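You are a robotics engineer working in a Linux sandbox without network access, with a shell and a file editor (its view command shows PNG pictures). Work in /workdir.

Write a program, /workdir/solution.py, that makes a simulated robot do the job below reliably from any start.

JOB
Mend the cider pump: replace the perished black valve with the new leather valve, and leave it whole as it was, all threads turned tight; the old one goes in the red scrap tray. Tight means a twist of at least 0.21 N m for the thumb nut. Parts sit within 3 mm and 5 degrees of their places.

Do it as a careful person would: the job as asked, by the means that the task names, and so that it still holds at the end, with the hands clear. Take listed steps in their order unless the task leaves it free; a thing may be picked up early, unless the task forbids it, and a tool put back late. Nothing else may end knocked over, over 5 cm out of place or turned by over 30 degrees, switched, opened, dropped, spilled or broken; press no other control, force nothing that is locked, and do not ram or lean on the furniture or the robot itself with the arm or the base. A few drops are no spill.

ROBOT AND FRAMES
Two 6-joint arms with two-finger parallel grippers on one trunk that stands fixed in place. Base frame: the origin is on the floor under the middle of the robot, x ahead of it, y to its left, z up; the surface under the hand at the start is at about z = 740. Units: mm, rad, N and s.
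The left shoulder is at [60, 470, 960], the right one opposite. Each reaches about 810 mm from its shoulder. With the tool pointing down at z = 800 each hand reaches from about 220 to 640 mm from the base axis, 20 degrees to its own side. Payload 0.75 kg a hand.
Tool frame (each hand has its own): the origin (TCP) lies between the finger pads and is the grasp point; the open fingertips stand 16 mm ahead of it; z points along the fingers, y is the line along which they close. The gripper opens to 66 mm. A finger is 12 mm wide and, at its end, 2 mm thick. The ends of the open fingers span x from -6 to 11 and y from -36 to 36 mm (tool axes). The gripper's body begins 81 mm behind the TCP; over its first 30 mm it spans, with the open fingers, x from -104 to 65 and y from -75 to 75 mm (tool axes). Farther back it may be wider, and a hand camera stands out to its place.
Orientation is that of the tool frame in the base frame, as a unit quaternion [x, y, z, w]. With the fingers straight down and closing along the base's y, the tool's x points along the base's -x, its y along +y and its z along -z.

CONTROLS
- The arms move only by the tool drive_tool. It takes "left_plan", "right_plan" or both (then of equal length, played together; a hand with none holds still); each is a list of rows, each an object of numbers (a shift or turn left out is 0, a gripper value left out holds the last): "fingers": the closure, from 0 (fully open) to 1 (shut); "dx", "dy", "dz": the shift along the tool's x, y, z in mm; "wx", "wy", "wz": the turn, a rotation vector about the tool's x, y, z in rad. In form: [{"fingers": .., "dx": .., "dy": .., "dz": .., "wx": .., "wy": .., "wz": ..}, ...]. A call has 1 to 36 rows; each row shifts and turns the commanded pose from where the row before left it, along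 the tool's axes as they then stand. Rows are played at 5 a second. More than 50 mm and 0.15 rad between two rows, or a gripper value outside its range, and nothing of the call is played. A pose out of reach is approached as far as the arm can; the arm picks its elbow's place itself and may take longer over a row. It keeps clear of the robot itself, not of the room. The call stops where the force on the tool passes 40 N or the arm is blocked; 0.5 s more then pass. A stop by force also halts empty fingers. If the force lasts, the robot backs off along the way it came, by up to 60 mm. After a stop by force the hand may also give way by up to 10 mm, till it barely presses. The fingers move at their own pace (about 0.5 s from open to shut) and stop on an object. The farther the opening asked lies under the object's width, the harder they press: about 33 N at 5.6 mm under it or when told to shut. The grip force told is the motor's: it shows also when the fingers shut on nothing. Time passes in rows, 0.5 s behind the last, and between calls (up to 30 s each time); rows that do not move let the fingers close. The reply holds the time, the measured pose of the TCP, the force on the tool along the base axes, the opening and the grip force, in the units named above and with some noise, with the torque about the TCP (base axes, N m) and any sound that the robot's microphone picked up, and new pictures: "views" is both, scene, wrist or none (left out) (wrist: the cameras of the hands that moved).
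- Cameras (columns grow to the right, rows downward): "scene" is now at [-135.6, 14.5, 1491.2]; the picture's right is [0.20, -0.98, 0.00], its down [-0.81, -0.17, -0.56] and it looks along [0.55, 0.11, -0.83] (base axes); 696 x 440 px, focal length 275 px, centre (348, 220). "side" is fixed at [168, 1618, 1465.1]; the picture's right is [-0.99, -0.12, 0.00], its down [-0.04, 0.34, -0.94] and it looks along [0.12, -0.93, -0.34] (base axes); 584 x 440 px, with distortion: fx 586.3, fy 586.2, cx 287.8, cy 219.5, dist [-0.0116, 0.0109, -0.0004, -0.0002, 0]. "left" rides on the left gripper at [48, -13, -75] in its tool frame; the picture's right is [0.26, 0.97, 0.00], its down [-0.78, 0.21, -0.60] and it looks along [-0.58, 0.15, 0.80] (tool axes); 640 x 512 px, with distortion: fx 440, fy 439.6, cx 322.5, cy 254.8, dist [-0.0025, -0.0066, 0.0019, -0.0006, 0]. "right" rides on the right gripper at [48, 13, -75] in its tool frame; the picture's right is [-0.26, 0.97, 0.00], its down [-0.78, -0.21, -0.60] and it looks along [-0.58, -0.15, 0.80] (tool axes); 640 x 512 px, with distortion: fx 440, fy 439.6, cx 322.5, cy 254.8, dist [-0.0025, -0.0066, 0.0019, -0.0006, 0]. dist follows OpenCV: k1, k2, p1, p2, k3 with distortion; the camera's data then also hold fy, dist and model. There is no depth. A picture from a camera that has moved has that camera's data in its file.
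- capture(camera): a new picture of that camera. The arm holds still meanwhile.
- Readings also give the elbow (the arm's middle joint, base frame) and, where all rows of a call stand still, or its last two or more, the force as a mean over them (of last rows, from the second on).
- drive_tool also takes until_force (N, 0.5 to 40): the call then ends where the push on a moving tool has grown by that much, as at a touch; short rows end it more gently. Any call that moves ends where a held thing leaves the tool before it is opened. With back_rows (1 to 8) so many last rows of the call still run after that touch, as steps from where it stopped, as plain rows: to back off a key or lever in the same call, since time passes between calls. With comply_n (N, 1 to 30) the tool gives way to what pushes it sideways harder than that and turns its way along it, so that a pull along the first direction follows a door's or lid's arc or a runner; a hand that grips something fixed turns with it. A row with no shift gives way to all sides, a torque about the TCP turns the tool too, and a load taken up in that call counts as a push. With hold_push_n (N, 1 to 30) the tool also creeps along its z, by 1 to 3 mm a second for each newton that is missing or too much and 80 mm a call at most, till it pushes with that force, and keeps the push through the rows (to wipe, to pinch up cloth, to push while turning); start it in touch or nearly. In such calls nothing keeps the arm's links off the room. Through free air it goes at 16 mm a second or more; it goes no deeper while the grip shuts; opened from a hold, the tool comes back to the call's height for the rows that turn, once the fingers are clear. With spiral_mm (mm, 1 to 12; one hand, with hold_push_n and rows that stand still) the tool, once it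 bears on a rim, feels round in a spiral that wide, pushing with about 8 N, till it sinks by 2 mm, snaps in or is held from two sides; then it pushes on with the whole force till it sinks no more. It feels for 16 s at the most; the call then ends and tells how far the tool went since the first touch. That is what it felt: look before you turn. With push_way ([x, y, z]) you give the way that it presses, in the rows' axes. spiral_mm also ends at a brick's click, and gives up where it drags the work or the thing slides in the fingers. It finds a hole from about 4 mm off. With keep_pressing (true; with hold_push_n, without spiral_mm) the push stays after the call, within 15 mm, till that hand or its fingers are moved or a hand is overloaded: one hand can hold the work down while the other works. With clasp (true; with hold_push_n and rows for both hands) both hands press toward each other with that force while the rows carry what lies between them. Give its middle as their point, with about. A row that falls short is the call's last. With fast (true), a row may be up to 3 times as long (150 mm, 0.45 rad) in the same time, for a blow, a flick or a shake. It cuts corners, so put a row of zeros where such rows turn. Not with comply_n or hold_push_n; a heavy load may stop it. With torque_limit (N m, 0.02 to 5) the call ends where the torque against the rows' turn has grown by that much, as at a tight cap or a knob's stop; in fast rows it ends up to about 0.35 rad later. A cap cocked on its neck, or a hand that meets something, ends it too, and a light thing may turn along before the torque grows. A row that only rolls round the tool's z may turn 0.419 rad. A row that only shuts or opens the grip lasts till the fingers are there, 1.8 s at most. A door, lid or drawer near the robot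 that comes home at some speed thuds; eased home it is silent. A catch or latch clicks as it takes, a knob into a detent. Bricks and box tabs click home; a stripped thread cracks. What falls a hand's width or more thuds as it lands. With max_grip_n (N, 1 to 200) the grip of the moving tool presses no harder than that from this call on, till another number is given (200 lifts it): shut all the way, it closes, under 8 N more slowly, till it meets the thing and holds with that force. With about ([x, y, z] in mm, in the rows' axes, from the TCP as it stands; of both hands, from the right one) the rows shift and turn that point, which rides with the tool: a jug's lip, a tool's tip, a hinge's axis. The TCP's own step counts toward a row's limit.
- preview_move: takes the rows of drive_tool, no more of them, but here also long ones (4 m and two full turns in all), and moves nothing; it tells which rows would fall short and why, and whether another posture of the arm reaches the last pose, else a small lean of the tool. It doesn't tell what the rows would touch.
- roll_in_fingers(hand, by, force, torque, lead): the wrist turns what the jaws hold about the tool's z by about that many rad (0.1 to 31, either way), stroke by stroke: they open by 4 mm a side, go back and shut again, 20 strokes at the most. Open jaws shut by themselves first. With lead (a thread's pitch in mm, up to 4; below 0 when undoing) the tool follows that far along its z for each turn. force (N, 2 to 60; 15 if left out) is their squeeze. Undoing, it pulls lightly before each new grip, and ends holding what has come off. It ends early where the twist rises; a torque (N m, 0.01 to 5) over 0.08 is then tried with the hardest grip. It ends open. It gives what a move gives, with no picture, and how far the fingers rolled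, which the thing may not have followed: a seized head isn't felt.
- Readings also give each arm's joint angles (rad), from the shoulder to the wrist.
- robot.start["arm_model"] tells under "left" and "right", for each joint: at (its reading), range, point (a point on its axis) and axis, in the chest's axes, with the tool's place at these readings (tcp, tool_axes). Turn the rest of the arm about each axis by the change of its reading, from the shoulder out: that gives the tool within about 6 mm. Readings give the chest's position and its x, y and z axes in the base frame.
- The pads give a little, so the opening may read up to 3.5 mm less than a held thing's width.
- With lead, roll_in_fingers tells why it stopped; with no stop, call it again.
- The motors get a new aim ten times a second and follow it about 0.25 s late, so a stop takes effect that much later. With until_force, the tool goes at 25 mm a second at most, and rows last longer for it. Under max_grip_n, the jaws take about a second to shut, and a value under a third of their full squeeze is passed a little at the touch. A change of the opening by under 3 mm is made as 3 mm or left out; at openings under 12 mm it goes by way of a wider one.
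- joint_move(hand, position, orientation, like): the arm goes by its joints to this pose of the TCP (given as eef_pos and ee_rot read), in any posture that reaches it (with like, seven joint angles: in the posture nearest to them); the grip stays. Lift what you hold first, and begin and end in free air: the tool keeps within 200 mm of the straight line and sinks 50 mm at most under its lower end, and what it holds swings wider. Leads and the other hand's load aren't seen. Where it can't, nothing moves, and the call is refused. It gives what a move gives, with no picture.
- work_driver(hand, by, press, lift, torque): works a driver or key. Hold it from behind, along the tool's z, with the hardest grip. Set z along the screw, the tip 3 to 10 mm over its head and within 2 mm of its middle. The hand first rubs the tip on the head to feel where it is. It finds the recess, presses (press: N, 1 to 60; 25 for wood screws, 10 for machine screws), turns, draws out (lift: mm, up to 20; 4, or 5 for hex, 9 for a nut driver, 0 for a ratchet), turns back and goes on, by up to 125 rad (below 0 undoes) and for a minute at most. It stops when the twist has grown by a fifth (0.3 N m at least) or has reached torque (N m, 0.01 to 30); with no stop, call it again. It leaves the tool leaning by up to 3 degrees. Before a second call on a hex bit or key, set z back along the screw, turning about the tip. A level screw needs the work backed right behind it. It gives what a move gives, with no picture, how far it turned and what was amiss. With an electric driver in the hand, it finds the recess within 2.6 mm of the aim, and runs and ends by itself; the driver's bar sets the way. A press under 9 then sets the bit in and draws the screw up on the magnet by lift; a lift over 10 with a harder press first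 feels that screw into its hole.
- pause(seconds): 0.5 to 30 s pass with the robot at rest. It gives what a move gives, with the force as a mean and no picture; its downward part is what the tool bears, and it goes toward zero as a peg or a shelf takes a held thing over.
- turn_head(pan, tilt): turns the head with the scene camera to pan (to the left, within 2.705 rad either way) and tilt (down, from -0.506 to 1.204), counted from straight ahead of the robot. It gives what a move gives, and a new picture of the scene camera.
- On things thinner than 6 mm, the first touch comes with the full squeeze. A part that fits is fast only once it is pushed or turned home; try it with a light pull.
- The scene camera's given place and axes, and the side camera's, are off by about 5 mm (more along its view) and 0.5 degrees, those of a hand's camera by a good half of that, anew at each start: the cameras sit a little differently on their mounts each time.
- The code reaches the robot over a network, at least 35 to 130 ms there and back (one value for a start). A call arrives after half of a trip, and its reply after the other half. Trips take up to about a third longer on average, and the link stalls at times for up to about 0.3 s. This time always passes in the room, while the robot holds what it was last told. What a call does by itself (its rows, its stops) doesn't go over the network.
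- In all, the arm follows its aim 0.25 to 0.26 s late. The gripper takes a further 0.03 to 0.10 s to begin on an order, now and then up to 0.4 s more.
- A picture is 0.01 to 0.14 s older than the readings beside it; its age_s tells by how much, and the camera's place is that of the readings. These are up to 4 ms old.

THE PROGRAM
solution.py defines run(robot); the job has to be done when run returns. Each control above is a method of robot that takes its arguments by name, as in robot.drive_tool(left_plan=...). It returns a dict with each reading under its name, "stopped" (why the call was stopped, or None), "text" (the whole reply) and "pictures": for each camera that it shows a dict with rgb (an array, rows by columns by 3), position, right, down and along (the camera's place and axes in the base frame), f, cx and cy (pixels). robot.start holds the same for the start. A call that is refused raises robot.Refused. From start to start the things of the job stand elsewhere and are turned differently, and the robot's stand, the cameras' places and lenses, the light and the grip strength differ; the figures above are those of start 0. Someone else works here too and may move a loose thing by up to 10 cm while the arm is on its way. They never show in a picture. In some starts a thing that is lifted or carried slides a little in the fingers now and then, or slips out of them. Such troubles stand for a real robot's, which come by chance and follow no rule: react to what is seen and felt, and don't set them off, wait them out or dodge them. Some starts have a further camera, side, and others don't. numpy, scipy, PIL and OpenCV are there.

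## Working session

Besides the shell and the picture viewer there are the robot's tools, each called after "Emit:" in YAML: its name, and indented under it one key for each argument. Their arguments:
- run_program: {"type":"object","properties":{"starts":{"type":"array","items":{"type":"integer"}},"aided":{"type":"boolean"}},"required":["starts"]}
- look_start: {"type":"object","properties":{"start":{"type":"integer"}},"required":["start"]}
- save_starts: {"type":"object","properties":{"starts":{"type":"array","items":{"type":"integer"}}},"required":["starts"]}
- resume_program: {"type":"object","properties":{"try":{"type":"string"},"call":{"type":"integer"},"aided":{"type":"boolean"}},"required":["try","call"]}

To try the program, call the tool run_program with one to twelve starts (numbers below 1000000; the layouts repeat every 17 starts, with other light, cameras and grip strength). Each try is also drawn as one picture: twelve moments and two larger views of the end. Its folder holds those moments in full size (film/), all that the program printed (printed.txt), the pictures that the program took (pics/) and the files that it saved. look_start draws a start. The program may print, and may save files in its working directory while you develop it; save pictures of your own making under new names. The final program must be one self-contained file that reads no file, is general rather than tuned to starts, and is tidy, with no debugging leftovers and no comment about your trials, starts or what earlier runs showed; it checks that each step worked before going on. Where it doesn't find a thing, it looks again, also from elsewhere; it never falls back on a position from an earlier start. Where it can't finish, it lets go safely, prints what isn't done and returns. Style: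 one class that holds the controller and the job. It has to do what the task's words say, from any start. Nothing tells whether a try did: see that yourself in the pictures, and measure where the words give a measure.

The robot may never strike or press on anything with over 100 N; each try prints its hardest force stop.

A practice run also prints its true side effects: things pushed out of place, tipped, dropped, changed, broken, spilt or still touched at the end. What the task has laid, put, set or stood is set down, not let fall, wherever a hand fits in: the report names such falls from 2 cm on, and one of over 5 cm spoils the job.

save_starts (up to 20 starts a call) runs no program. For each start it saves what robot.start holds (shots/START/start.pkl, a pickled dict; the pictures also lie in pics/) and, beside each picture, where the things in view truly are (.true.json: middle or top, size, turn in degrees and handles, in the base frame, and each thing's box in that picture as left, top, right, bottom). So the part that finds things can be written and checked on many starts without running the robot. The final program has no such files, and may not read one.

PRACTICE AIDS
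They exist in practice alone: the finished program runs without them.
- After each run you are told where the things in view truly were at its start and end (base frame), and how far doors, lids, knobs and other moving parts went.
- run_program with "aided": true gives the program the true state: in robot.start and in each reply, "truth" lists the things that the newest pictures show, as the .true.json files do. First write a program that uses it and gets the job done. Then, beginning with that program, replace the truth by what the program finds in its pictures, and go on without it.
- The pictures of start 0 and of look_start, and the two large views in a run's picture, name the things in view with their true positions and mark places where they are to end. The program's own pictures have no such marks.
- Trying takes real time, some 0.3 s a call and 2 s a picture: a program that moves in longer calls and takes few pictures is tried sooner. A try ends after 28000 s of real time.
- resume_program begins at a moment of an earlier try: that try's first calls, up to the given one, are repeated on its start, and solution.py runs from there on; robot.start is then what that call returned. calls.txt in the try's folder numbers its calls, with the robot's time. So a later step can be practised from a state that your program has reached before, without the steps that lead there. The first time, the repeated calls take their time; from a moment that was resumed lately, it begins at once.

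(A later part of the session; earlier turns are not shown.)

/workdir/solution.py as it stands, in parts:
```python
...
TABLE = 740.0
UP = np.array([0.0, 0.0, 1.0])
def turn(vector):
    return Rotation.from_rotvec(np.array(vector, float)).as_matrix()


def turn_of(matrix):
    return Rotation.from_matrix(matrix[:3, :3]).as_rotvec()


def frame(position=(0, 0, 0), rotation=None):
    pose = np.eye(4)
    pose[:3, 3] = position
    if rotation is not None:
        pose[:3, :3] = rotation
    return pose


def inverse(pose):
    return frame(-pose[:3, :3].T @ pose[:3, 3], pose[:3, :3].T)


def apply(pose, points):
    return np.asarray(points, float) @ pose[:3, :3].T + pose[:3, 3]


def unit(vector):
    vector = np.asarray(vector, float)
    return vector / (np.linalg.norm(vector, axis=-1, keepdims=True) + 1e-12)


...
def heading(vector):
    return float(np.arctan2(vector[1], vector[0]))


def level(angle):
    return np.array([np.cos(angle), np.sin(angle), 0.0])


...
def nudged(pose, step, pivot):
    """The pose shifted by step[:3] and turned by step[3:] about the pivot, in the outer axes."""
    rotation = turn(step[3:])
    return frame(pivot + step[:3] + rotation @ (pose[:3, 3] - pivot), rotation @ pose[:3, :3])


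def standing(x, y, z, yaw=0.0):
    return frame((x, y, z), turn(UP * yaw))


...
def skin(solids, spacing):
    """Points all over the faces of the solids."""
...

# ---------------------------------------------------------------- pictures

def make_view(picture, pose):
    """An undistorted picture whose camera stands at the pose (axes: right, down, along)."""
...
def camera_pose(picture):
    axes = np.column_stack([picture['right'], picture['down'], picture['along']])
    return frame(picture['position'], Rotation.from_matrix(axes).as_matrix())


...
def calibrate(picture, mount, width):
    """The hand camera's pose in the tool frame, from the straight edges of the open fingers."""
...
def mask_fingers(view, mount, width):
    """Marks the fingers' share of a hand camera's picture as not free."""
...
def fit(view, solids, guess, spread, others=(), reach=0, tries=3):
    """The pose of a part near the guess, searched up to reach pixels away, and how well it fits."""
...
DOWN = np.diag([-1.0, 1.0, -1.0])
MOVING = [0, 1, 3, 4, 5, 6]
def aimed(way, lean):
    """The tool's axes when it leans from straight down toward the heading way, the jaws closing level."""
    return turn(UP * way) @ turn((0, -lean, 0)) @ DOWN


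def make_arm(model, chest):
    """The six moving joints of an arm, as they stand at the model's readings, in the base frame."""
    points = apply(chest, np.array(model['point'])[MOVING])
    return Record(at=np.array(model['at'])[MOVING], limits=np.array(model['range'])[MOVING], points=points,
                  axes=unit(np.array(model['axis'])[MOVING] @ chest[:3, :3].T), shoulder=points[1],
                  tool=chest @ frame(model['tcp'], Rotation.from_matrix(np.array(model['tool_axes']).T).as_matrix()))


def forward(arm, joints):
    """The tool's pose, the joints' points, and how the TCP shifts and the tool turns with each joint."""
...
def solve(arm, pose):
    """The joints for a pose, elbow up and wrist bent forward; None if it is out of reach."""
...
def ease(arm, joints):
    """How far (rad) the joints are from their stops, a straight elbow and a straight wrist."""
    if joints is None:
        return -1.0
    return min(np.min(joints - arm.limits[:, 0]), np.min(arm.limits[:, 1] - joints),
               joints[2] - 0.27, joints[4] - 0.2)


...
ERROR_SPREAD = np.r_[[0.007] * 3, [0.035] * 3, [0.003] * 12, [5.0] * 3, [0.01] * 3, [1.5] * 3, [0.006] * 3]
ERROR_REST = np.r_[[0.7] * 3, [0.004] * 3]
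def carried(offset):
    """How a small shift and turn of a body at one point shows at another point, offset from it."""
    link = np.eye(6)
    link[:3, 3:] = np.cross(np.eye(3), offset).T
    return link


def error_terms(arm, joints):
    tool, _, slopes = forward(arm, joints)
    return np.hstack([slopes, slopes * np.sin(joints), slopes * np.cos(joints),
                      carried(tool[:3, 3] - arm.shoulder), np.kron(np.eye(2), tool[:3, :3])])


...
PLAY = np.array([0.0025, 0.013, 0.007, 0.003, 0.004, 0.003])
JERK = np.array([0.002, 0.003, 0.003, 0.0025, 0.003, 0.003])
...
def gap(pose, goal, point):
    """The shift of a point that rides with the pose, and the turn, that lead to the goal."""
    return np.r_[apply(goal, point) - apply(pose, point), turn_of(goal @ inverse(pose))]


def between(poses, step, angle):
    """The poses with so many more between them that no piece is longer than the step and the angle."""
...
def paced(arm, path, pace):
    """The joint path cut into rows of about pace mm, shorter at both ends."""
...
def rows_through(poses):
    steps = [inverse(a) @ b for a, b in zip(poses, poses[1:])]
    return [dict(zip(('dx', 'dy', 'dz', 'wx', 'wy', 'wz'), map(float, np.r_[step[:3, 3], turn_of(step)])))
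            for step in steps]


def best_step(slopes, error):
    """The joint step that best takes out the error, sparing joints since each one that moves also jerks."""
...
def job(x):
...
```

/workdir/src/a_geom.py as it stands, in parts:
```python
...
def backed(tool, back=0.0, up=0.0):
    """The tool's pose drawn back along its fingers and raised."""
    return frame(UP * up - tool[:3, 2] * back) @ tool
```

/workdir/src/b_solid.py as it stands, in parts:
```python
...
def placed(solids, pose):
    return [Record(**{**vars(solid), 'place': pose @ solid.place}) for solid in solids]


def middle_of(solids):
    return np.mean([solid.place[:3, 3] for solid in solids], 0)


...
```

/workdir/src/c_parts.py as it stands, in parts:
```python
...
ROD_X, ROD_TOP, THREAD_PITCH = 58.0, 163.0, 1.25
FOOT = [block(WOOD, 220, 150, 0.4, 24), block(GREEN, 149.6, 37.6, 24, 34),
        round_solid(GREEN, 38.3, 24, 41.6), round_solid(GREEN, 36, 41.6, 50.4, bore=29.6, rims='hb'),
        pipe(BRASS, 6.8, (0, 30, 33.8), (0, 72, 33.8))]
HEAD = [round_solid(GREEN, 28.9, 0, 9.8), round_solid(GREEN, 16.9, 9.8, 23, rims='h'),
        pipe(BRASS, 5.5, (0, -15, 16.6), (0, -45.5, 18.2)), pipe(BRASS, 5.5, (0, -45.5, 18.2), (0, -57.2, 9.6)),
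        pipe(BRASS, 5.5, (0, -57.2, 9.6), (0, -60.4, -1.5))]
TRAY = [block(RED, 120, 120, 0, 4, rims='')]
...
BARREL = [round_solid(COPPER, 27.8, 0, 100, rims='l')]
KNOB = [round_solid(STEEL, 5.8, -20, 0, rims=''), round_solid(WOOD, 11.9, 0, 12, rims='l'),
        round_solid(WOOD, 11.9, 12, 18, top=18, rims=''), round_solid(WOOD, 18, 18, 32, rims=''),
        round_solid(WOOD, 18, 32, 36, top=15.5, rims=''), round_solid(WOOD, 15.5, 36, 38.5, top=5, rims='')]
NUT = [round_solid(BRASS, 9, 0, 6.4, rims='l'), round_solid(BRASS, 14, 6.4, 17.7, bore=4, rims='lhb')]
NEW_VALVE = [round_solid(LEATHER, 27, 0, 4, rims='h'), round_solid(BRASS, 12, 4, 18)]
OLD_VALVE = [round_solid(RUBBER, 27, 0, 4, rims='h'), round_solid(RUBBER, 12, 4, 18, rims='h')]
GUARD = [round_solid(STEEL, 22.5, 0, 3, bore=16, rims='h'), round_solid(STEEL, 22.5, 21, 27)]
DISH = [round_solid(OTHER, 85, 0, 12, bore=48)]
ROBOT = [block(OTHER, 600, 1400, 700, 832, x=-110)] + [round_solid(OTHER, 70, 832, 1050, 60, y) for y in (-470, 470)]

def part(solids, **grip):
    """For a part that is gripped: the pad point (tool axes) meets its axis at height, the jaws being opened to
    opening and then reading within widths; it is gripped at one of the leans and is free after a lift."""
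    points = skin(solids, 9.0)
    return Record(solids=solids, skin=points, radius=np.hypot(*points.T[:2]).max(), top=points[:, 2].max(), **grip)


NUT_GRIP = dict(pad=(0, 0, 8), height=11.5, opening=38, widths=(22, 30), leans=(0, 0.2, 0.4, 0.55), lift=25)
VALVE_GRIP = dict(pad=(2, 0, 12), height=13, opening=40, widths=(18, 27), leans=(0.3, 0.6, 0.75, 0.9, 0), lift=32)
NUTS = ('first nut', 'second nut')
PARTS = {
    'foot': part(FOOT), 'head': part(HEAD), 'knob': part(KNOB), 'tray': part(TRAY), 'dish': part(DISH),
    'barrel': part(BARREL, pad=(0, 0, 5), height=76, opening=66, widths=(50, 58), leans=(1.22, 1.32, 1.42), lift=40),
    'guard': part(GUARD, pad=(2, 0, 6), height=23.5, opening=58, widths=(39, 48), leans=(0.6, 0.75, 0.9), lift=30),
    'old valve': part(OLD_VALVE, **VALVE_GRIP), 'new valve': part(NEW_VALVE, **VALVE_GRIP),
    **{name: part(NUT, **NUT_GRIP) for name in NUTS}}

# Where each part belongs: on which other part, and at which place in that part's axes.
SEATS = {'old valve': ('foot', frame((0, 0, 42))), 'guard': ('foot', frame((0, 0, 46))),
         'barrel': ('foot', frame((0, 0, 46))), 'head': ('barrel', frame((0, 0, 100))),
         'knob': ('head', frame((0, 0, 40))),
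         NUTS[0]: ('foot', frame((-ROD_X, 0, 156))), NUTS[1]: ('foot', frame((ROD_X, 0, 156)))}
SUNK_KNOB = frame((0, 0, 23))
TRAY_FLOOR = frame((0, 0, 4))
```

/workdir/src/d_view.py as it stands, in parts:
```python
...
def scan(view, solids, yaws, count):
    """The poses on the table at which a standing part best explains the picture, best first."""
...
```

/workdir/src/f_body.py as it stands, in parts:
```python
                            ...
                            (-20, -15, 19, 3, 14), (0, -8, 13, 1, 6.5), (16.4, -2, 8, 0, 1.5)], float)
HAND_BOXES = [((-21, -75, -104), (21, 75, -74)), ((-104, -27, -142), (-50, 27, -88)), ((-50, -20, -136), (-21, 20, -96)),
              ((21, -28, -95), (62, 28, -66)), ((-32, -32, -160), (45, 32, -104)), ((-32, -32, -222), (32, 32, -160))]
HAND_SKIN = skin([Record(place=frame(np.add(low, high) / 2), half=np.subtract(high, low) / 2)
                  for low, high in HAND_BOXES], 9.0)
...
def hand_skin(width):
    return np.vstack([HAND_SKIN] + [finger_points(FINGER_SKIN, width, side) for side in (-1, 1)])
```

```bash
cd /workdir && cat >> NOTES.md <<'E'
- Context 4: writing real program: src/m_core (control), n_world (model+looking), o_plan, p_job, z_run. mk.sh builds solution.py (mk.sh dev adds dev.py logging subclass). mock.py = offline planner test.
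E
python3 - <<'E'
s=open('src/c_parts.py').read()
s=s.replace('''def part(solids, **grip):
    """For a part that is gripped: the pad point (tool axes) meets its axis at height, the jaws being opened to
    opening and then reading within widths; it is gripped at one of the leans and is free after a lift."""
    points = skin(solids, 9.0)
    return Record(solids=solids, skin=points, radius=np.hypot(*points.T[:2]).max(), top=points[:, 2].max(), **grip)
''','''def part(solids, quality=0.5, colour=0.4, yaws=(0.0,), **grip):
    """A part counts as seen from that quality and colour of fit on, and is sought at those yaws.

    It is gripped with the pad point (tool axes) on its axis at height, from jaws opened to opening, which then
    read within widths. The tool has one of the leans, and the part is free after a lift."""
    points = skin(solids, 9.0)
    return Record(solids=solids, skin=points, radius=np.hypot(*points.T[:2]).max(), top=points[:, 2].max(),
                  quality=quality, colour=colour, yaws=yaws, **grip)
''')
a=s.index("NUT_GRIP =");b=s.index("# Where each part belongs")
s=s[:a]+'''NUT_GRIP = dict(pad=(0, 0, 8), height=11.5, opening=38, widths=(22, 30), leans=(0, 0.2, 0.4, 0.55), lift=25)
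VALVE_GRIP = dict(pad=(2, 0, 12), height=13, opening=40, widths=(18, 27), leans=(0.6, 0.75, 0.9, 0.3, 0), lift=32)
NUTS = ('first nut', 'second nut')
PARTS = {
    'foot': part(FOOT, colour=0.3, yaws=np.arange(-12, 0) * np.pi / 12),
    'tray': part(TRAY, quality=0.45, yaws=np.arange(6) * np.pi / 12),
    'head': part(HEAD, colour=0.0), 'knob': part(KNOB), 'dish': part(DISH),
    'barrel': part(BARREL, colour=0.2, pad=(0, 0, 5), height=76, opening=66, widths=(50, 58),
                   leans=(1.22, 1.32, 1.42), lift=40),
    'guard': part(GUARD, pad=(2, 0, 6), height=23.5, opening=58, widths=(39, 48), leans=(0.6, 0.75, 0.9), lift=30),
    'old valve': part(OLD_VALVE, quality=0.3, **VALVE_GRIP),
    'new valve': part(NEW_VALVE, quality=0.6, colour=0.3, **VALVE_GRIP),
    **{name: part(NUT, quality=0.55, colour=0.2, **NUT_GRIP) for name in NUTS}}

'''+s[b:]
s+='''

def grasp(name, way, lean):
    """The tool's pose, in the part's axes, that grips it from that heading and with that lean."""
    axes = aimed(way, lean)
    return frame(UP * PARTS[name].height - axes @ PARTS[name].pad, axes)
'''
open('src/c_parts.py','w').write(s)
s=open('src/f_body.py').read()
s=s.replace('''HAND_BOXES = [((-21, -75, -104), (21, 75, -74)), ((-104, -27, -142), (-50, 27, -88)), ((-50, -20, -136), (-21, 20, -96)),
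              ((21, -28, -95), (62, 28, -66)), ((-32, -32, -160), (45, 32, -104)), ((-32, -32, -222), (32, 32, -160))]''','''HAND_BOXES = [((-21, -75, -104), (21, 75, -74)), ((-104, -27, -142), (-50, 27, -88)),
              ((-50, -20, -136), (-21, 20, -96)), ((21, -28, -95), (62, 28, -66)),
              ((-32, -32, -160), (45, 32, -104)), ((-32, -32, -222), (32, 32, -160))]''')
s+='''

def room(arm, joints, tool, points, scene):
    """How much room the forearm and the points (tool axes) have, in margins, which grow away from the TCP."""
    elbow, wrist = forward(arm, joints)[1][[2, 4]]
    margins = np.r_[4 + 0.04 * np.linalg.norm(points, axis=1), [12] * 6]
    girths = np.r_[np.zeros(len(points)), [36] * 6]
    points = np.vstack([apply(tool, points), np.linspace(wrist, elbow, 6)])
    least = min(3.0, np.min((points[:, 2] - TABLE - girths) / margins))
    behind = points[:, 0] < 280
    if behind.any():
        least = min(least, np.min((distance(ROBOT, np.eye(4), points[behind]) - girths[behind]) / margins[behind]))
    for thing, pose in scene:
        away, reach = points - pose[:3, 3], girths + 3 * margins
        near = (np.hypot(away[:, 0], away[:, 1]) < thing.radius + reach) & (away[:, 2] < thing.top + reach)
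        if near.any():
            least = min(least, np.min((distance(thing.solids, pose, points[near]) - girths[near]) / margins[near]))
    return least
'''
open('src/f_body.py','w').write(s)
E
cat > src/m_core.py <<'E'


# ---------------------------------------------------------------- the controller and the job

SIDES = {'left': 1, 'right': -1}
FULL_WIDTH = 66.0
FOOT_SPREAD = np.array([50, 50, 0.5])
STANDOFF = 50.0
TURNS = np.arange(-31, 32) * 0.1
DETOURS = [(0, 0), (50, 0), (0, 50), (70, 60), (0, 140), (70, 170), (0, 250)]
LOOKOUTS = [(x, y) for x in (300, 470) for y in (-360, -60, 60, 360)]
PARKING = [(x, y) for x in range(240, 401, 32) for y in range(-500, 501, 40)]
TIGHT, FIRM = 0.25, 0.34


class PumpMender:
    """Controls both arms and does the job.

    A LookupError names a part that is not as expected and has to be looked for; a RuntimeError ends the job."""

    def __init__(self, robot):
        self.robot, self.now = robot, robot.start
        chest = frame(self.now['chest position'], np.array(self.now['chest axes']).T)
        self.arms = {hand: make_arm(self.now['arm_model'][hand], chest) for hand in SIDES}
        self.motors = {hand: Record(aim=self.joints(hand), lag=np.column_stack([0 * PLAY, PLAY]),
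                                    doubt=np.array([np.diag([play, play / 3]) ** 2 for play in PLAY]),
                                    fixed_at=self.joints(hand), resting=False) for hand in SIDES}
        size = len(ERROR_SPREAD)
        self.slots = {'left': slice(0, size), 'right': slice(size, 2 * size), 'foot': slice(2 * size, None)}
        self.belief = np.zeros(2 * size + 3)
        self.doubt = np.diag(np.r_[ERROR_SPREAD, ERROR_SPREAD, FOOT_SPREAD] ** 2)
        self.mounts, self.things = {}, {}

    # ------------------------------------------------------------ where the hands are

    def read(self, hand):
        return frame(self.now[hand + '_eef_pos'], Rotation.from_quat(self.now[hand + '_ee_rot']).as_matrix())

    def joints(self, hand):
        coarse, fine = np.array(self.now[hand + '_joint angles'])[MOVING], solve(self.arms[hand], self.read(hand))
        return fine if fine is not None and np.abs(fine - coarse).max() < 0.03 else coarse

    def width(self, hand):
        return float(self.now[hand + '_width'])

    def tool_at(self, hand, joints):
        """The best guess of the tool's true pose at these joint readings."""
        read = forward(self.arms[hand], joints)[0]
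        return nudged(read, error_terms(self.arms[hand], joints) @ self.belief[self.slots[hand]], read[:3, 3])

    def tool(self, hand):
        read, terms = self.read(hand), error_terms(self.arms[hand], self.joints(hand))
        return nudged(read, terms @ self.belief[self.slots[hand]], read[:3, 3])

    def joints_for(self, hand, pose):
        """The joint readings at which the tool truly is at the pose; None if it is out of reach."""
        arm = self.arms[hand]
        joints = solve(arm, pose)
        for _ in range(3):
            if joints is not None:
                offset = error_terms(arm, joints) @ self.belief[self.slots[hand]]
                joints = solve(arm, nudged(pose, -offset, pose[:3, 3]))
        return joints

    def learn(self, hand, seen, middle):
        """Takes a fit of the pump's foot into the belief about the hand's offsets and the foot's place."""
        foot, tool, joints = self.pose('foot'), self.tool(hand), self.joints(hand)
        drift = np.zeros(len(self.belief))
        travelled = min(1.0, 0.05 + np.linalg.norm(joints - self.motors[hand].fixed_at))
        drift[self.slots[hand]][-6:], drift[self.slots['foot']] = travelled * ERROR_REST ** 2, (0.05, 0.05, 4e-6)
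        self.doubt, self.motors[hand].fixed_at = self.doubt + np.diag(drift), joints
        pivot = apply(seen.pose, middle)
        slope = np.zeros((6, len(self.belief)))
        slope[:, self.slots[hand]] = -carried(pivot - tool[:3, 3]) @ error_terms(self.arms[hand], joints)
        slope[:, self.slots['foot']] = carried(pivot - foot[:3, 3])[:, [0, 1, 5]]
        noise = 4 * np.linalg.inv(seen.weight)
        surprise = np.r_[pivot - apply(foot, middle), turn_of(seen.pose @ inverse(foot))]
        if surprise @ np.linalg.solve(slope @ self.doubt @ slope.T + noise, surprise) > 40:
            self.doubt[self.slots['foot'], self.slots['foot']] += np.diag(FOOT_SPREAD ** 2)
        gain = self.doubt @ slope.T @ np.linalg.inv(slope @ self.doubt @ slope.T + noise)
        self.belief = self.belief + gain @ surprise
        self.doubt = self.doubt - gain @ slope @ self.doubt
        x, y, yaw = self.belief[self.slots['foot']]
        self.note('foot', 'table', standing(x, y, TABLE, yaw))

    # ------------------------------------------------------------ driving the joints

    def drive(self, hand, rows, **options):
        self.now = self.robot.drive_tool(**{hand + '_plan': rows}, **options)
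        self.motors[hand].resting = False
        if self.now['stopped']:
            self.motors[hand].aim = self.joints(hand)
            self.motors[hand].doubt[:, 0, 0] += PLAY ** 2
        return self.now['stopped']

    def send(self, hand, aims):
        """Leads the motors' aim through the joint angles."""
        motors = self.motors[hand]
        poses = [forward(self.arms[hand], joints)[0] for joints in [motors.aim] + list(aims)]
        rows, motors.aim = rows_through(between(poses, 49.0, 0.148)), aims[-1]
        for first in range(0, len(rows), 36):
            if self.drive(hand, rows[first:first + 36]):
                break
        return self.now['stopped']

    def note_lag(self, hand, ways, before):
        """Learns each joint's sag and play from where it came to rest after a push in the given way."""
        motors, joints = self.motors[hand], self.joints(hand)
        motors.doubt += np.diag([1, 0.1]) * (PLAY ** 2 * (0.005 + np.linalg.norm(joints - before)))[:, None, None]
        for joint in np.flatnonzero(ways):
            way, doubt = ways[joint], motors.doubt[joint]
            slope = np.array([1, way])
            surprise = motors.aim[joint] - joints[joint] - slope @ motors.lag[joint]
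            if abs(joints[joint] - before[joint]) < 0.0012:
                surprise = way * max(way * surprise + JERK[joint], 0)
            gain = doubt @ slope / (slope @ doubt @ slope + JERK[joint] ** 2)
            motors.lag[joint] += gain * surprise
            doubt -= np.outer(gain, slope @ doubt)
        motors.lag[:, 1] = np.clip(motors.lag[:, 1], 0.4 * PLAY, 2.5 * PLAY)

    def glide(self, hand, path, pace, free=True):
        """Leads the joints along the path, taking up their play; only a free move teaches their lag."""
        before, (sag, play) = self.joints(hand), self.motors[hand].lag.T
        path = paced(self.arms[hand], [before] + path, pace)
        slack, aims = np.zeros(6), []
        for last, joints in zip([before] + list(path), path):
            slack = np.clip(slack + (joints - last) / 0.002, -1, 1)
            aims.append(joints + sag + slack * play)
        stopped = self.send(hand, aims)
        if free and not stopped:
            self.note_lag(hand, np.trunc(slack), before)
        return stopped

    def straight(self, hand, start, goal):
        """The joint path that takes the tool straight to the goal; None if it leaves the arm's reach."""
        path = [self.joints_for(hand, pose) for pose in between([start, goal], 18.0, 0.1)[1:]]
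        return None if any(joints is None for joints in path) else path

    def swing(self, hand, start, goal):
        """The joint path to the goal on which all joints turn evenly."""
        first, last = self.joints_for(hand, start), self.joints_for(hand, goal)
        if first is None or last is None:
            return None
        return list(np.linspace(first, last, int(np.linalg.norm(last - first) / 0.06) + 2)[1:])

    def move(self, hand, goal, pace=12.0, free=True):
        path = self.straight(hand, self.tool(hand), goal)
        if path is None:
            raise RuntimeError(f'a pose is out of the reach of the {hand} arm')
        return self.glide(hand, path, pace, free)

    def edge(self, hand, goal, scale, point, free=True):
        """One small step to the goal with as few joints as will do."""
        tool, before, (sag, play) = self.tool(hand), self.joints(hand), self.motors[hand].lag.T
        slopes = carried(tool[:3, :3] @ point) @ forward(self.arms[hand], before)[2]
        step = best_step(slopes / scale[:, None], gap(tool, goal, point) / scale)
        brink = before + sag + np.sign(step) * play
        if not self.send(hand, [brink + 0.3 * step, brink + step]) and free:
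            self.note_lag(hand, np.sign(step), before)

    def settle(self, hand, goal, within, point=(0, 0, 0), tries=8):
        """Edges the tool to the goal: within is how far the point may lie aside and up, and it may tilt and turn."""
        scale = np.repeat(within, (2, 1, 2, 1))
        for _ in range(tries):
            if np.linalg.norm(gap(self.tool(hand), goal, point) / scale) < 1:
                break
            self.edge(hand, goal, scale, point)

    def lower(self, hand, goal, point, deepest=-8.0):
        """Edges straight down over the goal till the load bears, or to deepest; gives the height over the goal."""
        height = aim = -gap(self.tool(hand), goal, point)[2]
        while height > deepest + 1:
            aim, before = max(aim - 4.5, height - 10), height
            self.edge(hand, backed(goal, up=aim), np.array([1, 1, 2, 0.025, 0.025, 0.02]), point, free=False)
            height = -gap(self.tool(hand), goal, point)[2]
            if height - aim > 6 and before - height < 1.2:
                break
        return height

    def relax(self, hand):
        """Takes all push off the joints, so that they neither press nor creep."""
        self.send(hand, [self.joints(hand) + self.motors[hand].lag[:, 0]])

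    def jaws(self, hand, width):
        self.drive(hand, [{'fingers': float(np.clip(1 - width / FULL_WIDTH, 0, 1))}])
        return self.width(hand)
E
cat > src/n_world.py <<'E'

    # ------------------------------------------------------------ where the parts are

    def pose(self, name):
        if name == 'table':
            return np.eye(4)
        if name in SIDES:
            return self.tool(name)
        return self.pose(self.things[name].parent) @ self.things[name].place

    def note(self, name, parent, pose):
        self.things[name] = Record(parent=parent, place=inverse(self.pose(parent)) @ pose)

    def group(self, name):
        """The part or hand, with all that rests on it."""
        return [name] + [member for child, thing in self.things.items() if thing.parent == name
                         for member in self.group(child)]

    def holder(self, name):
        return next((hand for hand in SIDES if name in self.group(hand)), None)

    def scene(self, without=()):
        return [(PARTS[name], self.pose(name)) for name in self.things if name not in without]

    def shape(self, name):
        """The names and solids of what is fitted to a picture together with the part."""
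        names = [member for member in self.group(name) if member in (name, 'barrel', 'head', 'knob')]
        back = inverse(self.pose(name))
        return names, [solid for member in names for solid in placed(PARTS[member].solids, back @ self.pose(member))]

    # ------------------------------------------------------------ looking

    def calibrate_cameras(self):
        for hand in SIDES:
            picture = self.now['pictures'][hand]
            self.mounts[hand], _ = calibrate(picture, inverse(self.read(hand)) @ camera_pose(picture), self.width(hand))

    def view(self, hand):
        picture = self.robot.capture(camera=hand)['pictures'][hand]
        view = make_view(picture, self.tool(hand) @ self.mounts[hand])
        mask_fingers(view, self.mounts[hand], self.width(hand))
        return view

    def match(self, view, name, guesses, spread, reach, alone=False):
        """The best fit of a part near one of the guesses; None if the picture doesn't show it there."""
        names, solids = ([name], PARTS[name].solids) if alone else self.shape(name)
        others = [(thing.solids, pose) for thing, pose in self.scene(names + ['dish'])]
        fits = [fit(view, solids, guess, np.repeat(spread, (2, 1, 2, 1)), others, reach) for guess in guesses]
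        fits = [seen for seen in fits if seen.quality >= PARTS[name].quality and seen.colour >= PARTS[name].colour
                and seen.count >= (90 if name == 'foot' else 25)]
        return max(fits, key=lambda seen: seen.quality + seen.colour / 2, default=None)

    def discover(self, hand, view, name):
        """Searches the whole picture for a part that stands on the table, and notes it if it is there."""
        guesses = scan(view, self.shape(name)[1], PARTS[name].yaws, 4)
        seen = self.match(view, name, guesses, (25, 20, 0.08, 0.2 if len(PARTS[name].yaws) > 1 else 0.001), 24)
        if seen is None or abs(seen.pose[2, 3] - TABLE) > 45:
            return False
        x, y, z = seen.pose[:3, 3]
        if name == 'foot':
            self.belief[self.slots['foot']] = x, y, heading(seen.pose[:3, 0])
            self.doubt[self.slots['foot'], self.slots['foot']] += np.diag(FOOT_SPREAD ** 2)
            z = TABLE
        self.note(name, 'table', standing(x, y, z, heading(seen.pose[:3, 0])))
        return True

    def fix(self, hand, view):
        """Learns from the picture how the hand stands to the pump."""
        for reach in (21, 75):
            seen = self.match(view, 'foot', [self.pose('foot')], (25, 25, 0.1, 0.1), reach)
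            if seen is not None:
                self.learn(hand, seen, middle_of(self.shape('foot')[1]))
                view.pose = self.tool(hand) @ self.mounts[hand]
                return
        raise LookupError('foot')

    def sight(self, hand, name, view=None):
        """Looks at a part that is not in the hand and notes where it stands."""
        view = view or self.view(hand)
        parent = self.things[name].parent
        if name in self.group('foot'):
            self.fix(hand, view)
            if name not in ('guard', 'old valve', 'new valve'):
                return
        turning = 0.1 if name in ('tray', 'barrel') else 0.001
        for reach in (24, 90):
            spread, reach = ((3, 0.3, 0.003, 0.001), 18) if parent == 'foot' else ((15, 8, 0.02, turning), reach)
            seen = self.match(view, name, [self.pose(name)], spread, reach)
            if seen is not None:
                return self.note(name, parent, standing(*seen.pose[:3, 3], heading(seen.pose[:3, 0])))
        raise LookupError(name)

    def check_hold(self, hand, name, view):
        """Makes sure that the part is still in the fingers, and notes how it sits there."""
        least, most = PARTS[name].widths
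        if not least < self.width(hand) < most:
            raise LookupError(name)
        seen = self.match(view, name, [self.pose(name)], (2.5, 4, 0.03, 0.001), 30, alone=True)
        if seen is not None:
            self.note(name, hand, seen.pose)

    def gaze(self, hand, target, distance):
        """Brings the hand's camera to that distance from the target, with the target above the fingertips."""
        mount, radial = self.mounts[hand], heading(target - self.arms[hand].shoulder)
        for lean, share in product((0.0, 0.25, 0.5), (0.5, 0, 1)):
            axes = aimed(share * radial, lean)
            tool = frame(target - axes @ (mount[:3, :3] @ unit((0, -0.22, 1)) * distance + mount[:3, 3]), axes)
            if self.merit(hand, [tool], self.outside(hand), self.scene(self.group(hand))) > 0.95:
                self.travel(hand, tool)
                return True
        return False

    def seek(self, *names):
        """Looks over the table, beginning where the first part was last seen, till all the parts are found."""
        last = self.pose(names[0])[:2, 3]
        spots = sorted(LOOKOUTS, key=lambda spot: np.linalg.norm(spot - last))
        missing = list(names)
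        for distance, (x, y) in product((400, 300), [last] + spots):
            hand = 'left' if y >= 0 else 'right'
            if self.holder('barrel') == hand or not self.gaze(hand, np.array([x, y, TABLE + 50]), distance):
                continue
            view = self.view(hand)
            found = [name for name in missing if self.discover(hand, view, name)]
            missing = [name for name in missing if name not in found or not self.confirm(name)]
            if not missing:
                return
        raise RuntimeError('I cannot find the ' + ' and the '.join(missing))

    def confirm(self, name):
        """Has a second, nearer look at a part that seems to have been found."""
        middle = self.pose(name)[:3, 3] + UP * PARTS[name].top / 2
        hand = 'left' if middle[1] >= 0 else 'right'
        try:
            self.gaze(hand, middle, 330 if name == 'foot' else 280)
            self.sight(hand, name)
        except LookupError:
            return False
        return True
E
cat > src/o_plan.py <<'E'

    # ------------------------------------------------------------ finding room

    def outside(self, hand):
        """Points, in the tool's axes, all over the hand and what it holds."""
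        back = inverse(self.tool(hand))
        return np.vstack([hand_skin(self.width(hand))] + [apply(back @ self.pose(name), PARTS[name].skin)
                                                          for name in self.group(hand)[1:]])

    def merit(self, hand, tools, points, scene):
        """From 1 down, how well the arm reaches all the poses and how much room it has there."""
        arm, worst, postures = self.arms[hand], 1.0, []
        for tool in tools:
            postures.append(self.joints_for(hand, tool))
            worst = min(worst, ease(arm, postures[-1]) / 0.3)
            if worst < 0.2:
                return worst
        for tool, joints in zip(tools, postures):
            worst = min(worst, room(arm, joints, tool, points, scene))
            if worst < 0.2:
                break
        return worst

    def merits(self, hand, name, tools):
        """The merit of each of these poses for gripping the part or for letting go of it, hand nearer than part."""
        thing = PARTS[name]
        points, scene = hand_skin(thing.opening), self.scene(self.group(name))
        return np.array([-1.0 if tool[0, 2] < -0.15 and tool[0, 3] - 230 * tool[0, 2] > 470 else
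                         self.merit(hand, [tool, backed(tool, up=thing.lift), backed(tool, STANDOFF)], points, scene)
                         for tool in tools])

    def passable(self, hand, path, ends, points, scene):
        """Whether the path keeps room enough, but for what it lacks close to its ends (pairs of place and room)."""
        arm, lean = self.arms[hand], self.tool(hand)[2, :3]
        if path is None or np.abs(np.diff(path, axis=0)).max(initial=0) > 0.4:
            return False
        for joints in path:
            tool = self.tool_at(hand, joints)
            needed = min([1.8] + [slack - 0.3 + np.linalg.norm(tool[:3, 3] - place) / 45 for place, slack in ends])
            tilted = self.holder('barrel') == hand and np.linalg.norm(tool[2, :3] - lean) > 0.15
            if ease(arm, joints) < 0.02 or tilted or room(arm, joints, tool, points, scene) < needed:
                return False
        return True

    def route(self, hand, goal):
        """A clear way to the goal as joint paths: drawing back, crossing over, and coming in."""
        start, points, scene = self.tool(hand), self.outside(hand), self.scene(self.group(hand))
        ends = [(tool[:3, 3], room(self.arms[hand], self.joints(hand), tool, points, scene)) for tool in (start, goal)]
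        ways = []
        for end, outward in ((start, True), (goal, False)):
            vias = [backed(end, *detour) for detour in DETOURS]
            legs = [self.straight(hand, *((end, via) if outward else (via, end))) for via in vias]
            ways.append([(via, leg if any(detour) else [], sum(detour)) for via, leg, detour in zip(vias, legs, DETOURS)
                         if not any(detour) or self.passable(hand, leg, ends, points, scene)])
        pairs = sorted(product(*ways), key=lambda pair: pair[0][2] + pair[1][2])
        for ((first, leaving, _), (last, coming, _)), crossing in product(pairs, (self.straight, self.swing)):
            across = crossing(hand, first, last)
            if self.passable(hand, across, ends, points, scene):
                return leaving, across, coming
        raise RuntimeError(f'I find no clear way for the {hand} hand')

    def travel(self, hand, goal):
        self.rest('left' if hand == 'right' else 'right')
        self.follow(hand, goal)

    def follow(self, hand, goal):
        paces = (12, 16, 12) if self.holder('barrel') == hand else (22, 38, 22)
        for path, pace in zip(self.route(hand, goal), paces):
            if path and self.glide(hand, path, pace):
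                raise LookupError('foot')

    def rest(self, hand):
        """Takes the hand out of the way, high up on its own side."""
        if not self.motors[hand].resting:
            self.follow(hand, frame((300, 380 * SIDES[hand], 1060), DOWN))
            self.motors[hand].resting = True

    def parking(self, name):
        """Free places on the table for the part, the handiest first."""
        here, size = self.pose(name)[:2, 3], PARTS[name].radius + (45 if name == 'barrel' else 0)
        scene, places = self.scene(self.group(name)), []
        for x, y in PARKING:
            spot = np.array([[x, y, TABLE + 3], [x, y, TABLE + 20]])
            free = min(distance(thing.solids, pose, spot).min() for thing, pose in scene) - size
            cost = np.linalg.norm(spot[0, :2] - here) + 3 * max(0, 70 - free)
            if name == 'barrel':
                cost += sum(8 * max(0, 230 - np.linalg.norm(spot[0, :2] - self.pose(site)[:2, 3] + (60, 0)))
                            for site in ('foot', 'dish', 'tray'))
            if free > 25:
                places.append((cost, x, y))
        return [standing(x, y, TABLE) for _, x, y in sorted(places)]

    def grip_for(self, name, targets, hands, keep_yaw=False, leans=None):
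        """The hand and hold that take the part from where it stands to the first target that serves."""
        source, best, tables = self.pose(name), Record(merit=0.45, hand=None), {}
        for target, lean, hand in product(targets, leans or PARTS[name].leans, hands):
            holds = [grasp(name, way, lean) for way in TURNS]
            if (hand, lean) not in tables:
                tables[hand, lean] = self.merits(hand, name, [source @ hold for hold in holds])
            here = tables[hand, lean]
            if here.max() <= best.merit:
                continue
            there = self.merits(hand, name, [target @ hold for hold in holds])
            merits = np.minimum(here, there if keep_yaw else there.max())
            if merits.max() > best.merit:
                best = Record(merit=merits.max() + 0.05, hand=hand, hold=holds[safest(merits)], target=target)
            if best.merit > 0.9:
                break
        return best if best.hand else None

    def own_hands(self, name):
        return sorted(SIDES, key=lambda hand: -SIDES[hand] * self.pose(name)[1, 3])

    def turning(self, name, arcs):
        """The best strokes for a nut: by rolling the wrist alone, or in true arcs about the rod."""
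        seat, scene = self.pose('foot') @ SEATS[name][1], self.scene([name])
        points, best = hand_skin(PARTS[name].opening), Record(score=0.0, hand=None)
        for lean, hand in product((0.0, 0.07, 0.14, 0.25, 0.37, 0.5, 0.6), SIDES):
            radial = heading(apply(inverse(seat), self.arms[hand].shoulder)) + np.pi
            for slant in (0.0, -0.35, 0.35, -0.7, 0.7)[:1 if arcs or not lean else 5]:
                base = grasp(name, radial + slant, lean)
                turns = [way for way in TURNS if arcs or lean * abs(np.sin(way)) < 0.21 and (lean < 0.2 or abs(way) < 1)]
                holds = [turned(base, way, arcs) for way in turns]
                good = [self.merit(hand, [seat @ hold, backed(seat @ hold, up=22 if arcs else 7)], points, scene) > 0.6
                        for hold in holds]
                first, count = longest_run(good)
                span = min(0.1 * (count - 1), 1.0 if arcs else 1.5)
                if span > 0.55 and span - 1.2 * lean > best.score - 1:
                    middle = turned(base, turns[first] + 0.05 * (count - 1), arcs)
                    best = Record(score=1 + span - 1.2 * lean, hand=hand, hold=middle, span=span, lean=lean)
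            if best.score > 1 + (1.0 if arcs else 1.35) - 1.2 * lean - 0.01:
                break
        if best.hand is None:
            raise RuntimeError(f'neither hand can turn the {name}')
        return best
E
cat >> src/f_body.py <<'E'


def turned(hold, angle, upright):
    """The hold turned anticlockwise about the part's axis, or else about the tool's own."""
    return standing(0, 0, 0, angle) @ hold if upright else hold @ standing(0, 0, 0, -angle)


def longest_run(flags):
    """Where the longest run of true flags begins, and how long it is."""
    changes = np.flatnonzero(np.diff(np.r_[0, flags, 0]))
    return max(zip(changes[::2], changes[1::2] - changes[::2]), key=lambda run: run[1], default=(0, 0))


def safest(merits):
    """Of merits all round a circle, the best one among good neighbours."""
    near = sum(np.roll(np.maximum(merits, 0), shift) * (9 - abs(shift)) for shift in range(-8, 9))
    return int(np.argmax(merits + near / 400))
E
cat > src/p_job.py <<'E'

    # ------------------------------------------------------------ taking and putting

    def approach(self, hand, name, hold):
        """Brings the open jaws round the part, looking at it twice on the way in."""
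        self.jaws(hand, PARTS[name].opening)
        for _ in range(4):
            planned = self.pose(name)
            self.travel(hand, backed(planned @ hold, STANDOFF))
            self.sight(hand, name)
            if np.linalg.norm(gap(planned, self.pose(name), (0, 0, 0))[:3]) < 14:
                break
            if self.merits(hand, name, [self.pose(name) @ hold])[0] < 0.3:
                raise LookupError(None)
        near = backed(self.pose(name) @ hold, 36 if name == 'barrel' else 22)
        self.move(hand, near)
        self.settle(hand, near, (2, 4, 0.04, 0.04), tries=3)
        self.sight(hand, name)
        self.move(hand, backed(self.pose(name) @ hold, 2), pace=9)
        self.centre(hand, name, hold)

    def centre(self, hand, name, hold):
        self.settle(hand, self.pose(name) @ hold, (1.2, 1.6, 0.03, 0.03), PARTS[name].pad)
        self.relax(hand)

    def clamp(self, hand, name):
        least, most = PARTS[name].widths
        if not least < self.jaws(hand, 0) < most:
            self.withdraw(hand, name)
            raise LookupError(name)

    def withdraw(self, hand, name):
        self.jaws(hand, PARTS[name].opening)
        self.move(hand, backed(self.tool(hand), 40 if name == 'barrel' else 28))

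    def lift(self, hand, name):
        """Takes the part in the shut jaws over from what it stood on."""
        place = inverse(self.tool(hand)) @ self.pose(name)
        place[1, 3] -= apply(place, UP * PARTS[name].height)[1]
        self.things[name] = Record(parent=hand, place=place)
        self.motors[hand].doubt[:, 0, 0] += PLAY ** 2 * (name == 'barrel')
        above = backed(self.tool(hand), up=PARTS[name].lift)
        if name == 'barrel':
            self.things['knob'].place = SUNK_KNOB
            for height in (-34, -28, -22, -16, -10):
                self.settle(hand, backed(above, up=height), (2, 3, 0.03, 0.03), tries=2)
        self.move(hand, above, pace=7)
        self.check_hold(hand, name, self.view(hand))

    def take(self, name, grip):
        self.approach(grip.hand, name, grip.hold)
        self.clamp(grip.hand, name)
        self.lift(grip.hand, name)

    def goal(self, name, parent, place):
        """The tool's pose that has the held part at a place on the parent."""
        return self.pose(parent) @ place @ inverse(self.things[name].place)

    def point(self, name, height=0.0):
        """A point on the axis of the held part, in the tool's axes."""
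        return apply(self.things[name].place, UP * height)

    def review(self, hand, name, parent):
        """Looks at the held part and at what it is to stand on."""
        view = self.view(hand)
        if parent != 'table':
            self.sight(hand, parent, view)
        self.check_hold(hand, name, view)
        return view

    def bring(self, name, parent, place, turns):
        """Carries the held part to just over its place, at the best of the turns; gives the place so turned."""
        hand = self.holder(name)
        for _ in range(4):
            places = [place @ standing(0, 0, 0, angle) for angle in turns]
            merits = self.merits(hand, name, [self.goal(name, parent, option) for option in places])
            if merits.max() < 0.2:
                raise LookupError(None)
            chosen = places[safest(merits)]
            planned = self.goal(name, parent, chosen)
            self.travel(hand, backed(planned, up=PARTS[name].lift))
            self.review(hand, name, parent)
            if np.linalg.norm(gap(planned, self.goal(name, parent, chosen), self.point(name))[:3]) < 12:
                return chosen
        raise LookupError(parent)

    def release(self, name, parent, place):
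        hand = self.holder(name)
        self.relax(hand)
        pose, target = self.pose(name), self.pose(parent) @ place
        self.note(name, parent, standing(*pose[:2, 3], target[2, 3], heading(pose[:3, 0])))
        self.withdraw(hand, name)
        self.sight(hand, name)

    def put(self, name, parent, place, keep_yaw=False):
        """Sets the held part down at a place on the parent."""
        hand, exact = self.holder(name), parent == 'foot'
        place = self.bring(name, parent, place, [0.0] if keep_yaw else TURNS)
        if name == 'barrel' and exact:
            self.insert_barrel(hand)
            return self.release(name, parent, place)
        for _ in range(4):
            hover = backed(self.goal(name, parent, place), up=17 if exact else 8)
            self.move(hand, hover, pace=7)
            self.settle(hand, hover, (1.5 if exact else 5, 3, 0.025, 0.04), self.point(name))
            if exact:
                self.review(hand, name, parent)
                self.settle(hand, backed(self.goal(name, parent, place), up=11), (0.8, 2.5, 0.025, 0.03), self.point(name))
            height = self.lower(hand, self.goal(name, parent, place), self.point(name), -5 if exact else -14)
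            if height < (3 if exact else 9):
                return self.release(name, parent, place)
        raise LookupError(None)

    def persist(self, step, *arguments):
        """Tries a step until it says that it is done, setting right what goes amiss on the way."""
        for _ in range(8):
            try:
                if step(*arguments):
                    return
            except LookupError as trouble:
                self.recover(trouble.args[0])
        raise RuntimeError(f'it went wrong too often with the {arguments[0]}')

    def recover(self, name):
        """Looks for a part that was not where it should be, and frees the hands."""
        hand = self.holder(name)
        if hand:
            self.note(name, 'table', standing(*self.pose(name)[:2, 3], TABLE))
        if name:
            self.seek(name)
        for hand in SIDES:
            for held in self.group(hand)[1:2]:
                self.set_aside(held)

    def set_aside(self, name):
        hand, hold = self.holder(name), inverse(self.things[name].place)
        for spot in self.parking(name):
            if self.merits(hand, name, [spot @ standing(0, 0, 0, angle) @ hold for angle in TURNS]).max() > 0.8:
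                return self.put(name, 'table', spot)
        raise RuntimeError(f'there is no room for the {name}')

    def park(self, name):
        """Takes a part off the pump and stands it on the table."""
        if self.things[name].parent != 'table':
            grip = self.grip_for(name, self.parking(name)[:60], self.own_hands(name))
            if grip is None:
                raise RuntimeError(f'I cannot get at the {name}')
            self.take(name, grip)
            self.put(name, 'table', grip.target)
        return True

    def fetch(self, name, target, hands, keep_yaw=False, leans=None):
        """Takes up a part so that it can go to the target, passing it across the table if one hand can't do both."""
        for _ in range(3):
            grip = self.grip_for(name, [target], hands, keep_yaw, leans)
            if grip is not None:
                return self.take(name, grip)
            self.pass_across(name, target, hands, leans)
        raise RuntimeError(f'I cannot get the {name} to its place')

    def pass_across(self, name, target, hands, leans):
        now = self.things[name]
        between_hands = sorted(self.parking(name), key=lambda spot: np.linalg.norm(spot[:2, 3] - target[:2, 3]))
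        for spot in between_hands[:40]:
            self.things[name] = Record(parent='table', place=spot)
            onward = self.grip_for(name, [target], hands, leans=leans)
            self.things[name] = now
            grip = onward and self.grip_for(name, [spot], self.own_hands(name))
            if grip and min(grip.merit, onward.merit) > 0.7:
                self.take(name, grip)
                return self.put(name, 'table', spot)
        raise RuntimeError(f'I find no place to pass the {name} across')

    def install(self, name, parent, place, within):
        """Brings a part to its place on the parent; tells whether it stands within so many mm of it."""
        keep_yaw = name in ('guard', 'barrel')
        self.fetch(name, self.pose(parent) @ place, self.own_hands(name), keep_yaw)
        self.put(name, parent, place, keep_yaw)
        return np.linalg.norm(self.things[name].place[:2, 3] - place[:2, 3]) < within

    # ------------------------------------------------------------ the barrel, with the head and plunger on it

    def check_head(self, view):
        """Notes how the loose head lies on the barrel; gives the gap between the two."""
        seen = self.match(view, 'head', [self.pose('head')], (3, 3, 0.02, 0.06), 24, alone=True)
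        if seen is None:
            return 0.0
        place = inverse(self.pose('barrel')) @ seen.pose
        self.things['head'].place = standing(*place[:2, 3], 100, heading(place[:3, 0]))
        return place[2, 3] - 100

    def insert_barrel(self, hand):
        """Threads the barrel over the guard, the head's ears over the rods, and the barrel into its socket."""
        seat = SEATS['barrel'][1]
        for attempt in range(8):
            self.check_head(self.review(hand, 'barrel', 'foot'))
            upright = standing(0, 0, 0, -heading(self.things['head'].place[:3, 0]))
            aside = level(2.4 * attempt) * min(attempt, 2) * 0.8
            over_guard = self.goal('barrel', 'foot', frame(aside + self.things['guard'].place[:3, 3]) @ upright)
            self.settle(hand, backed(over_guard, up=31), (0.9, 2, 0.015, 0.02), self.point('barrel'))
            if self.lower(hand, over_guard, self.point('barrel'), 21) < 24.5 and self.thread_ears(hand):
                seated = self.goal('barrel', 'foot', seat @ upright)
                self.settle(hand, backed(seated, up=7), (0.9, 2, 0.015, 0.03), self.point('barrel'), tries=4)
                if self.lower(hand, seated, self.point('barrel'), -5) < 2.7:
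                    self.things['knob'].place = SEATS['knob'][1]
                    return
            self.settle(hand, backed(over_guard, up=33), (2.5, 3, 0.03, 0.03), self.point('barrel'), tries=4)
        raise LookupError(None)

    def thread_ears(self, hand):
        for attempt in range(6):
            self.check_head(self.review(hand, 'barrel', 'foot'))
            aside = level(2.4 * attempt) * min(attempt, 2) * 0.5
            head = frame(aside) @ SEATS['barrel'][1] @ SEATS['head'][1]
            goal = self.goal('barrel', 'foot', head @ inverse(self.things['head'].place))
            point = self.point('barrel', 100)
            self.settle(hand, backed(goal, up=20), (0.8, 2, 0.02, 0.012), point)
            self.lower(hand, goal, point, 9)
            if self.check_head(self.review(hand, 'barrel', 'foot')) < 3:
                return True
            self.settle(hand, backed(goal, up=21), (2, 2, 0.03, 0.03), point, tries=4)
        return False

    # ------------------------------------------------------------ the nuts

    def stroke(self, hand, name, angle, **options):
        """Opens, rolls back by the angle, shuts, and rolls the nut on by it (anticlockwise)."""
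        count = int(abs(angle) / 0.4) + 1
        opening = {'fingers': 1 - (PARTS[name].opening - 2) / FULL_WIDTH}
        back, ahead = [opening] + [{'wz': angle / count}] * count + [{}, {'fingers': 1.0}], [{'wz': -angle / count}] * count
        if options:
            self.drive(hand, back)
        stopped = self.drive(hand, ahead if options else back + ahead, **options)
        if self.width(hand) < PARTS[name].widths[0]:
            self.withdraw(hand, name)
            raise LookupError('foot')
        place = self.things[name].place
        place[2, 3] = np.clip(place[2, 3] + angle * THREAD_PITCH / (2 * np.pi), SEATS[name][1][2, 3], ROD_TOP)
        return stopped

    def recentre(self, hand, name, hold):
        self.jaws(hand, PARTS[name].opening)
        self.sight(hand, name)
        self.move(hand, self.pose(name) @ hold, pace=30)
        self.centre(hand, name, hold)

    def spin(self, name, strokes, angle):
        """Turns a nut on its rod by about the angle; the hand stays round it."""
        span = np.sign(angle) * strokes.span
        hold = turned(strokes.hold, span / 2, False)
        self.approach(strokes.hand, name, hold)
        for count in range(1, int(angle / span) + 2):
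            if self.stroke(strokes.hand, name, span) or count % 7 == 0:
                self.recentre(strokes.hand, name, hold)

    def comes_away(self, hand):
        """Pulls lightly at the nut in the jaws; tells whether it follows."""
        start = self.tool(hand)
        self.move(hand, backed(start, up=12), pace=4, free=False)
        if self.tool(hand)[2, 3] - start[2, 3] > 5:
            return True
        self.relax(hand)
        return False

    def unscrew(self, name):
        """Turns a nut off its rod and stands it on the table."""
        if self.things[name].parent != 'foot':
            return True
        strokes = self.turning(name, arcs=False)
        self.spin(name, strokes, 5 + (ROD_TOP - self.things[name].place[2, 3]) / THREAD_PITCH * 2 * np.pi)
        self.withdraw(strokes.hand, name)
        arcs = self.turning(name, arcs=True)
        self.approach(arcs.hand, name, arcs.hold)
        self.clamp(arcs.hand, name)
        nut = inverse(self.tool(arcs.hand)) @ self.pose(name)
        if not self.comes_away(arcs.hand):
            self.things[name].place[2, 3] -= 1.5
            self.withdraw(arcs.hand, name)
            return False
        self.note(name, 'foot', self.tool(arcs.hand) @ nut)
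        self.lift(arcs.hand, name)
        self.set_aside(name)
        return True

    def start_thread(self, name):
        """Sets a nut on the tip of its rod and turns it till the thread has caught."""
        if self.things[name].parent == 'foot':
            return True
        arcs, tip = self.turning(name, arcs=True), frame((SEATS[name][1][0, 3], 0, ROD_TOP))
        hand, first = arcs.hand, turned(arcs.hold, arcs.span / 2, True)
        self.fetch(name, self.pose('foot') @ tip, [hand], leans=[arcs.lean])
        way = heading(first[:3, 1]) - heading(inverse(self.things[name].place)[:3, 1])
        place = self.bring(name, 'foot', tip, [way])
        for _ in range(6):
            self.move(hand, backed(self.goal(name, 'foot', place), up=6), pace=8)
            for _ in range(2):
                self.review(hand, name, 'foot')
                self.settle(hand, backed(self.goal(name, 'foot', place), up=4), (0.7, 1.8, 0.03, 0.06), self.point(name))
            self.lower(hand, self.goal(name, 'foot', place), self.point(name), -5)
            self.swivel(hand, self.point(name), -arcs.span)
            if not self.comes_away(hand):
                self.things[name] = Record(parent='foot', place=tip)
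                self.withdraw(hand, name)
                return True
        raise LookupError(None)

    def swivel(self, hand, point, angle):
        """Turns the motors' aim about the upright through a point of the tool, keeping its push."""
        arm, tool = self.arms[hand], self.tool(hand)
        aim = forward(arm, self.motors[hand].aim)[0]
        axis = aim[:3, :3] @ tool[2, :3]
        aims = [solve(arm, nudged(aim, np.r_[0, 0, 0, axis * angle * share], apply(aim, point)))
                for share in np.arange(1, 9) / 8]
        self.send(hand, [joints for joints in aims if joints is not None])

    def tighten(self, name):
        """Turns a nut down to the head, and then on in small steps till the wrist feels it tight."""
        strokes = self.turning(name, arcs=False)
        hand, seat = strokes.hand, SEATS[name][1][2, 3]
        self.spin(name, strokes, -max(0.1, (self.things[name].place[2, 3] - seat) / THREAD_PITCH * 2 * np.pi - 12))
        last = turned(strokes.hold, -strokes.span / 2, False)
        for count in range(1, int(40 / strokes.span)):
            if self.stroke(hand, name, -strokes.span, torque_limit=0.15):
                self.recentre(hand, name, turned(strokes.hold, min(0.3, strokes.span / 2), False))
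                if self.wring(hand, name) >= TIGHT:
                    self.withdraw(hand, name)
                    return True
                self.recentre(hand, name, last)
            elif count % 7 == 0:
                self.recentre(hand, name, last)
        self.withdraw(hand, name)
        return False

    def wring(self, hand, name):
        """Turns the nut on by small steps; gives the greatest twist that it took."""
        self.clamp(hand, name)
        most = 0.0
        for _ in range(10):
            self.drive(hand, [{'wz': 0.07}, {}])
            self.motors[hand].aim = self.motors[hand].aim + (0, 0, 0, 0, 0, 0.07)
            most = max(most, -self.read(hand)[:3, 2] @ self.now[hand + '_wrist_torque'])
            if most > FIRM:
                break
        self.relax(hand)
        return most

    # ------------------------------------------------------------ the job

    def survey(self):
        """Finds the pump, the new valve and the tray."""
        self.calibrate_cameras()
        for hand in SIDES:
            self.jaws(hand, 0)
        for name in ('foot', 'new valve', 'tray'):
            self.note(name, 'table', standing(np.mean(BENCH[0]), 0, 0))
        for name, (parent, place) in SEATS.items():
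            self.things[name] = Record(parent=parent, place=place.copy())
        self.seek('foot', 'new valve', 'tray')
        self.note('dish', 'table', standing(*self.pose('new valve')[:2, 3], TABLE))
        for hand, distance in product(SIDES, (400, 300)):
            if self.gaze(hand, self.pose('foot')[:3, 3] + UP * 90, distance):
                self.sight(hand, 'foot')
        return True

    def steps(self):
        valve_seat = SEATS['old valve']
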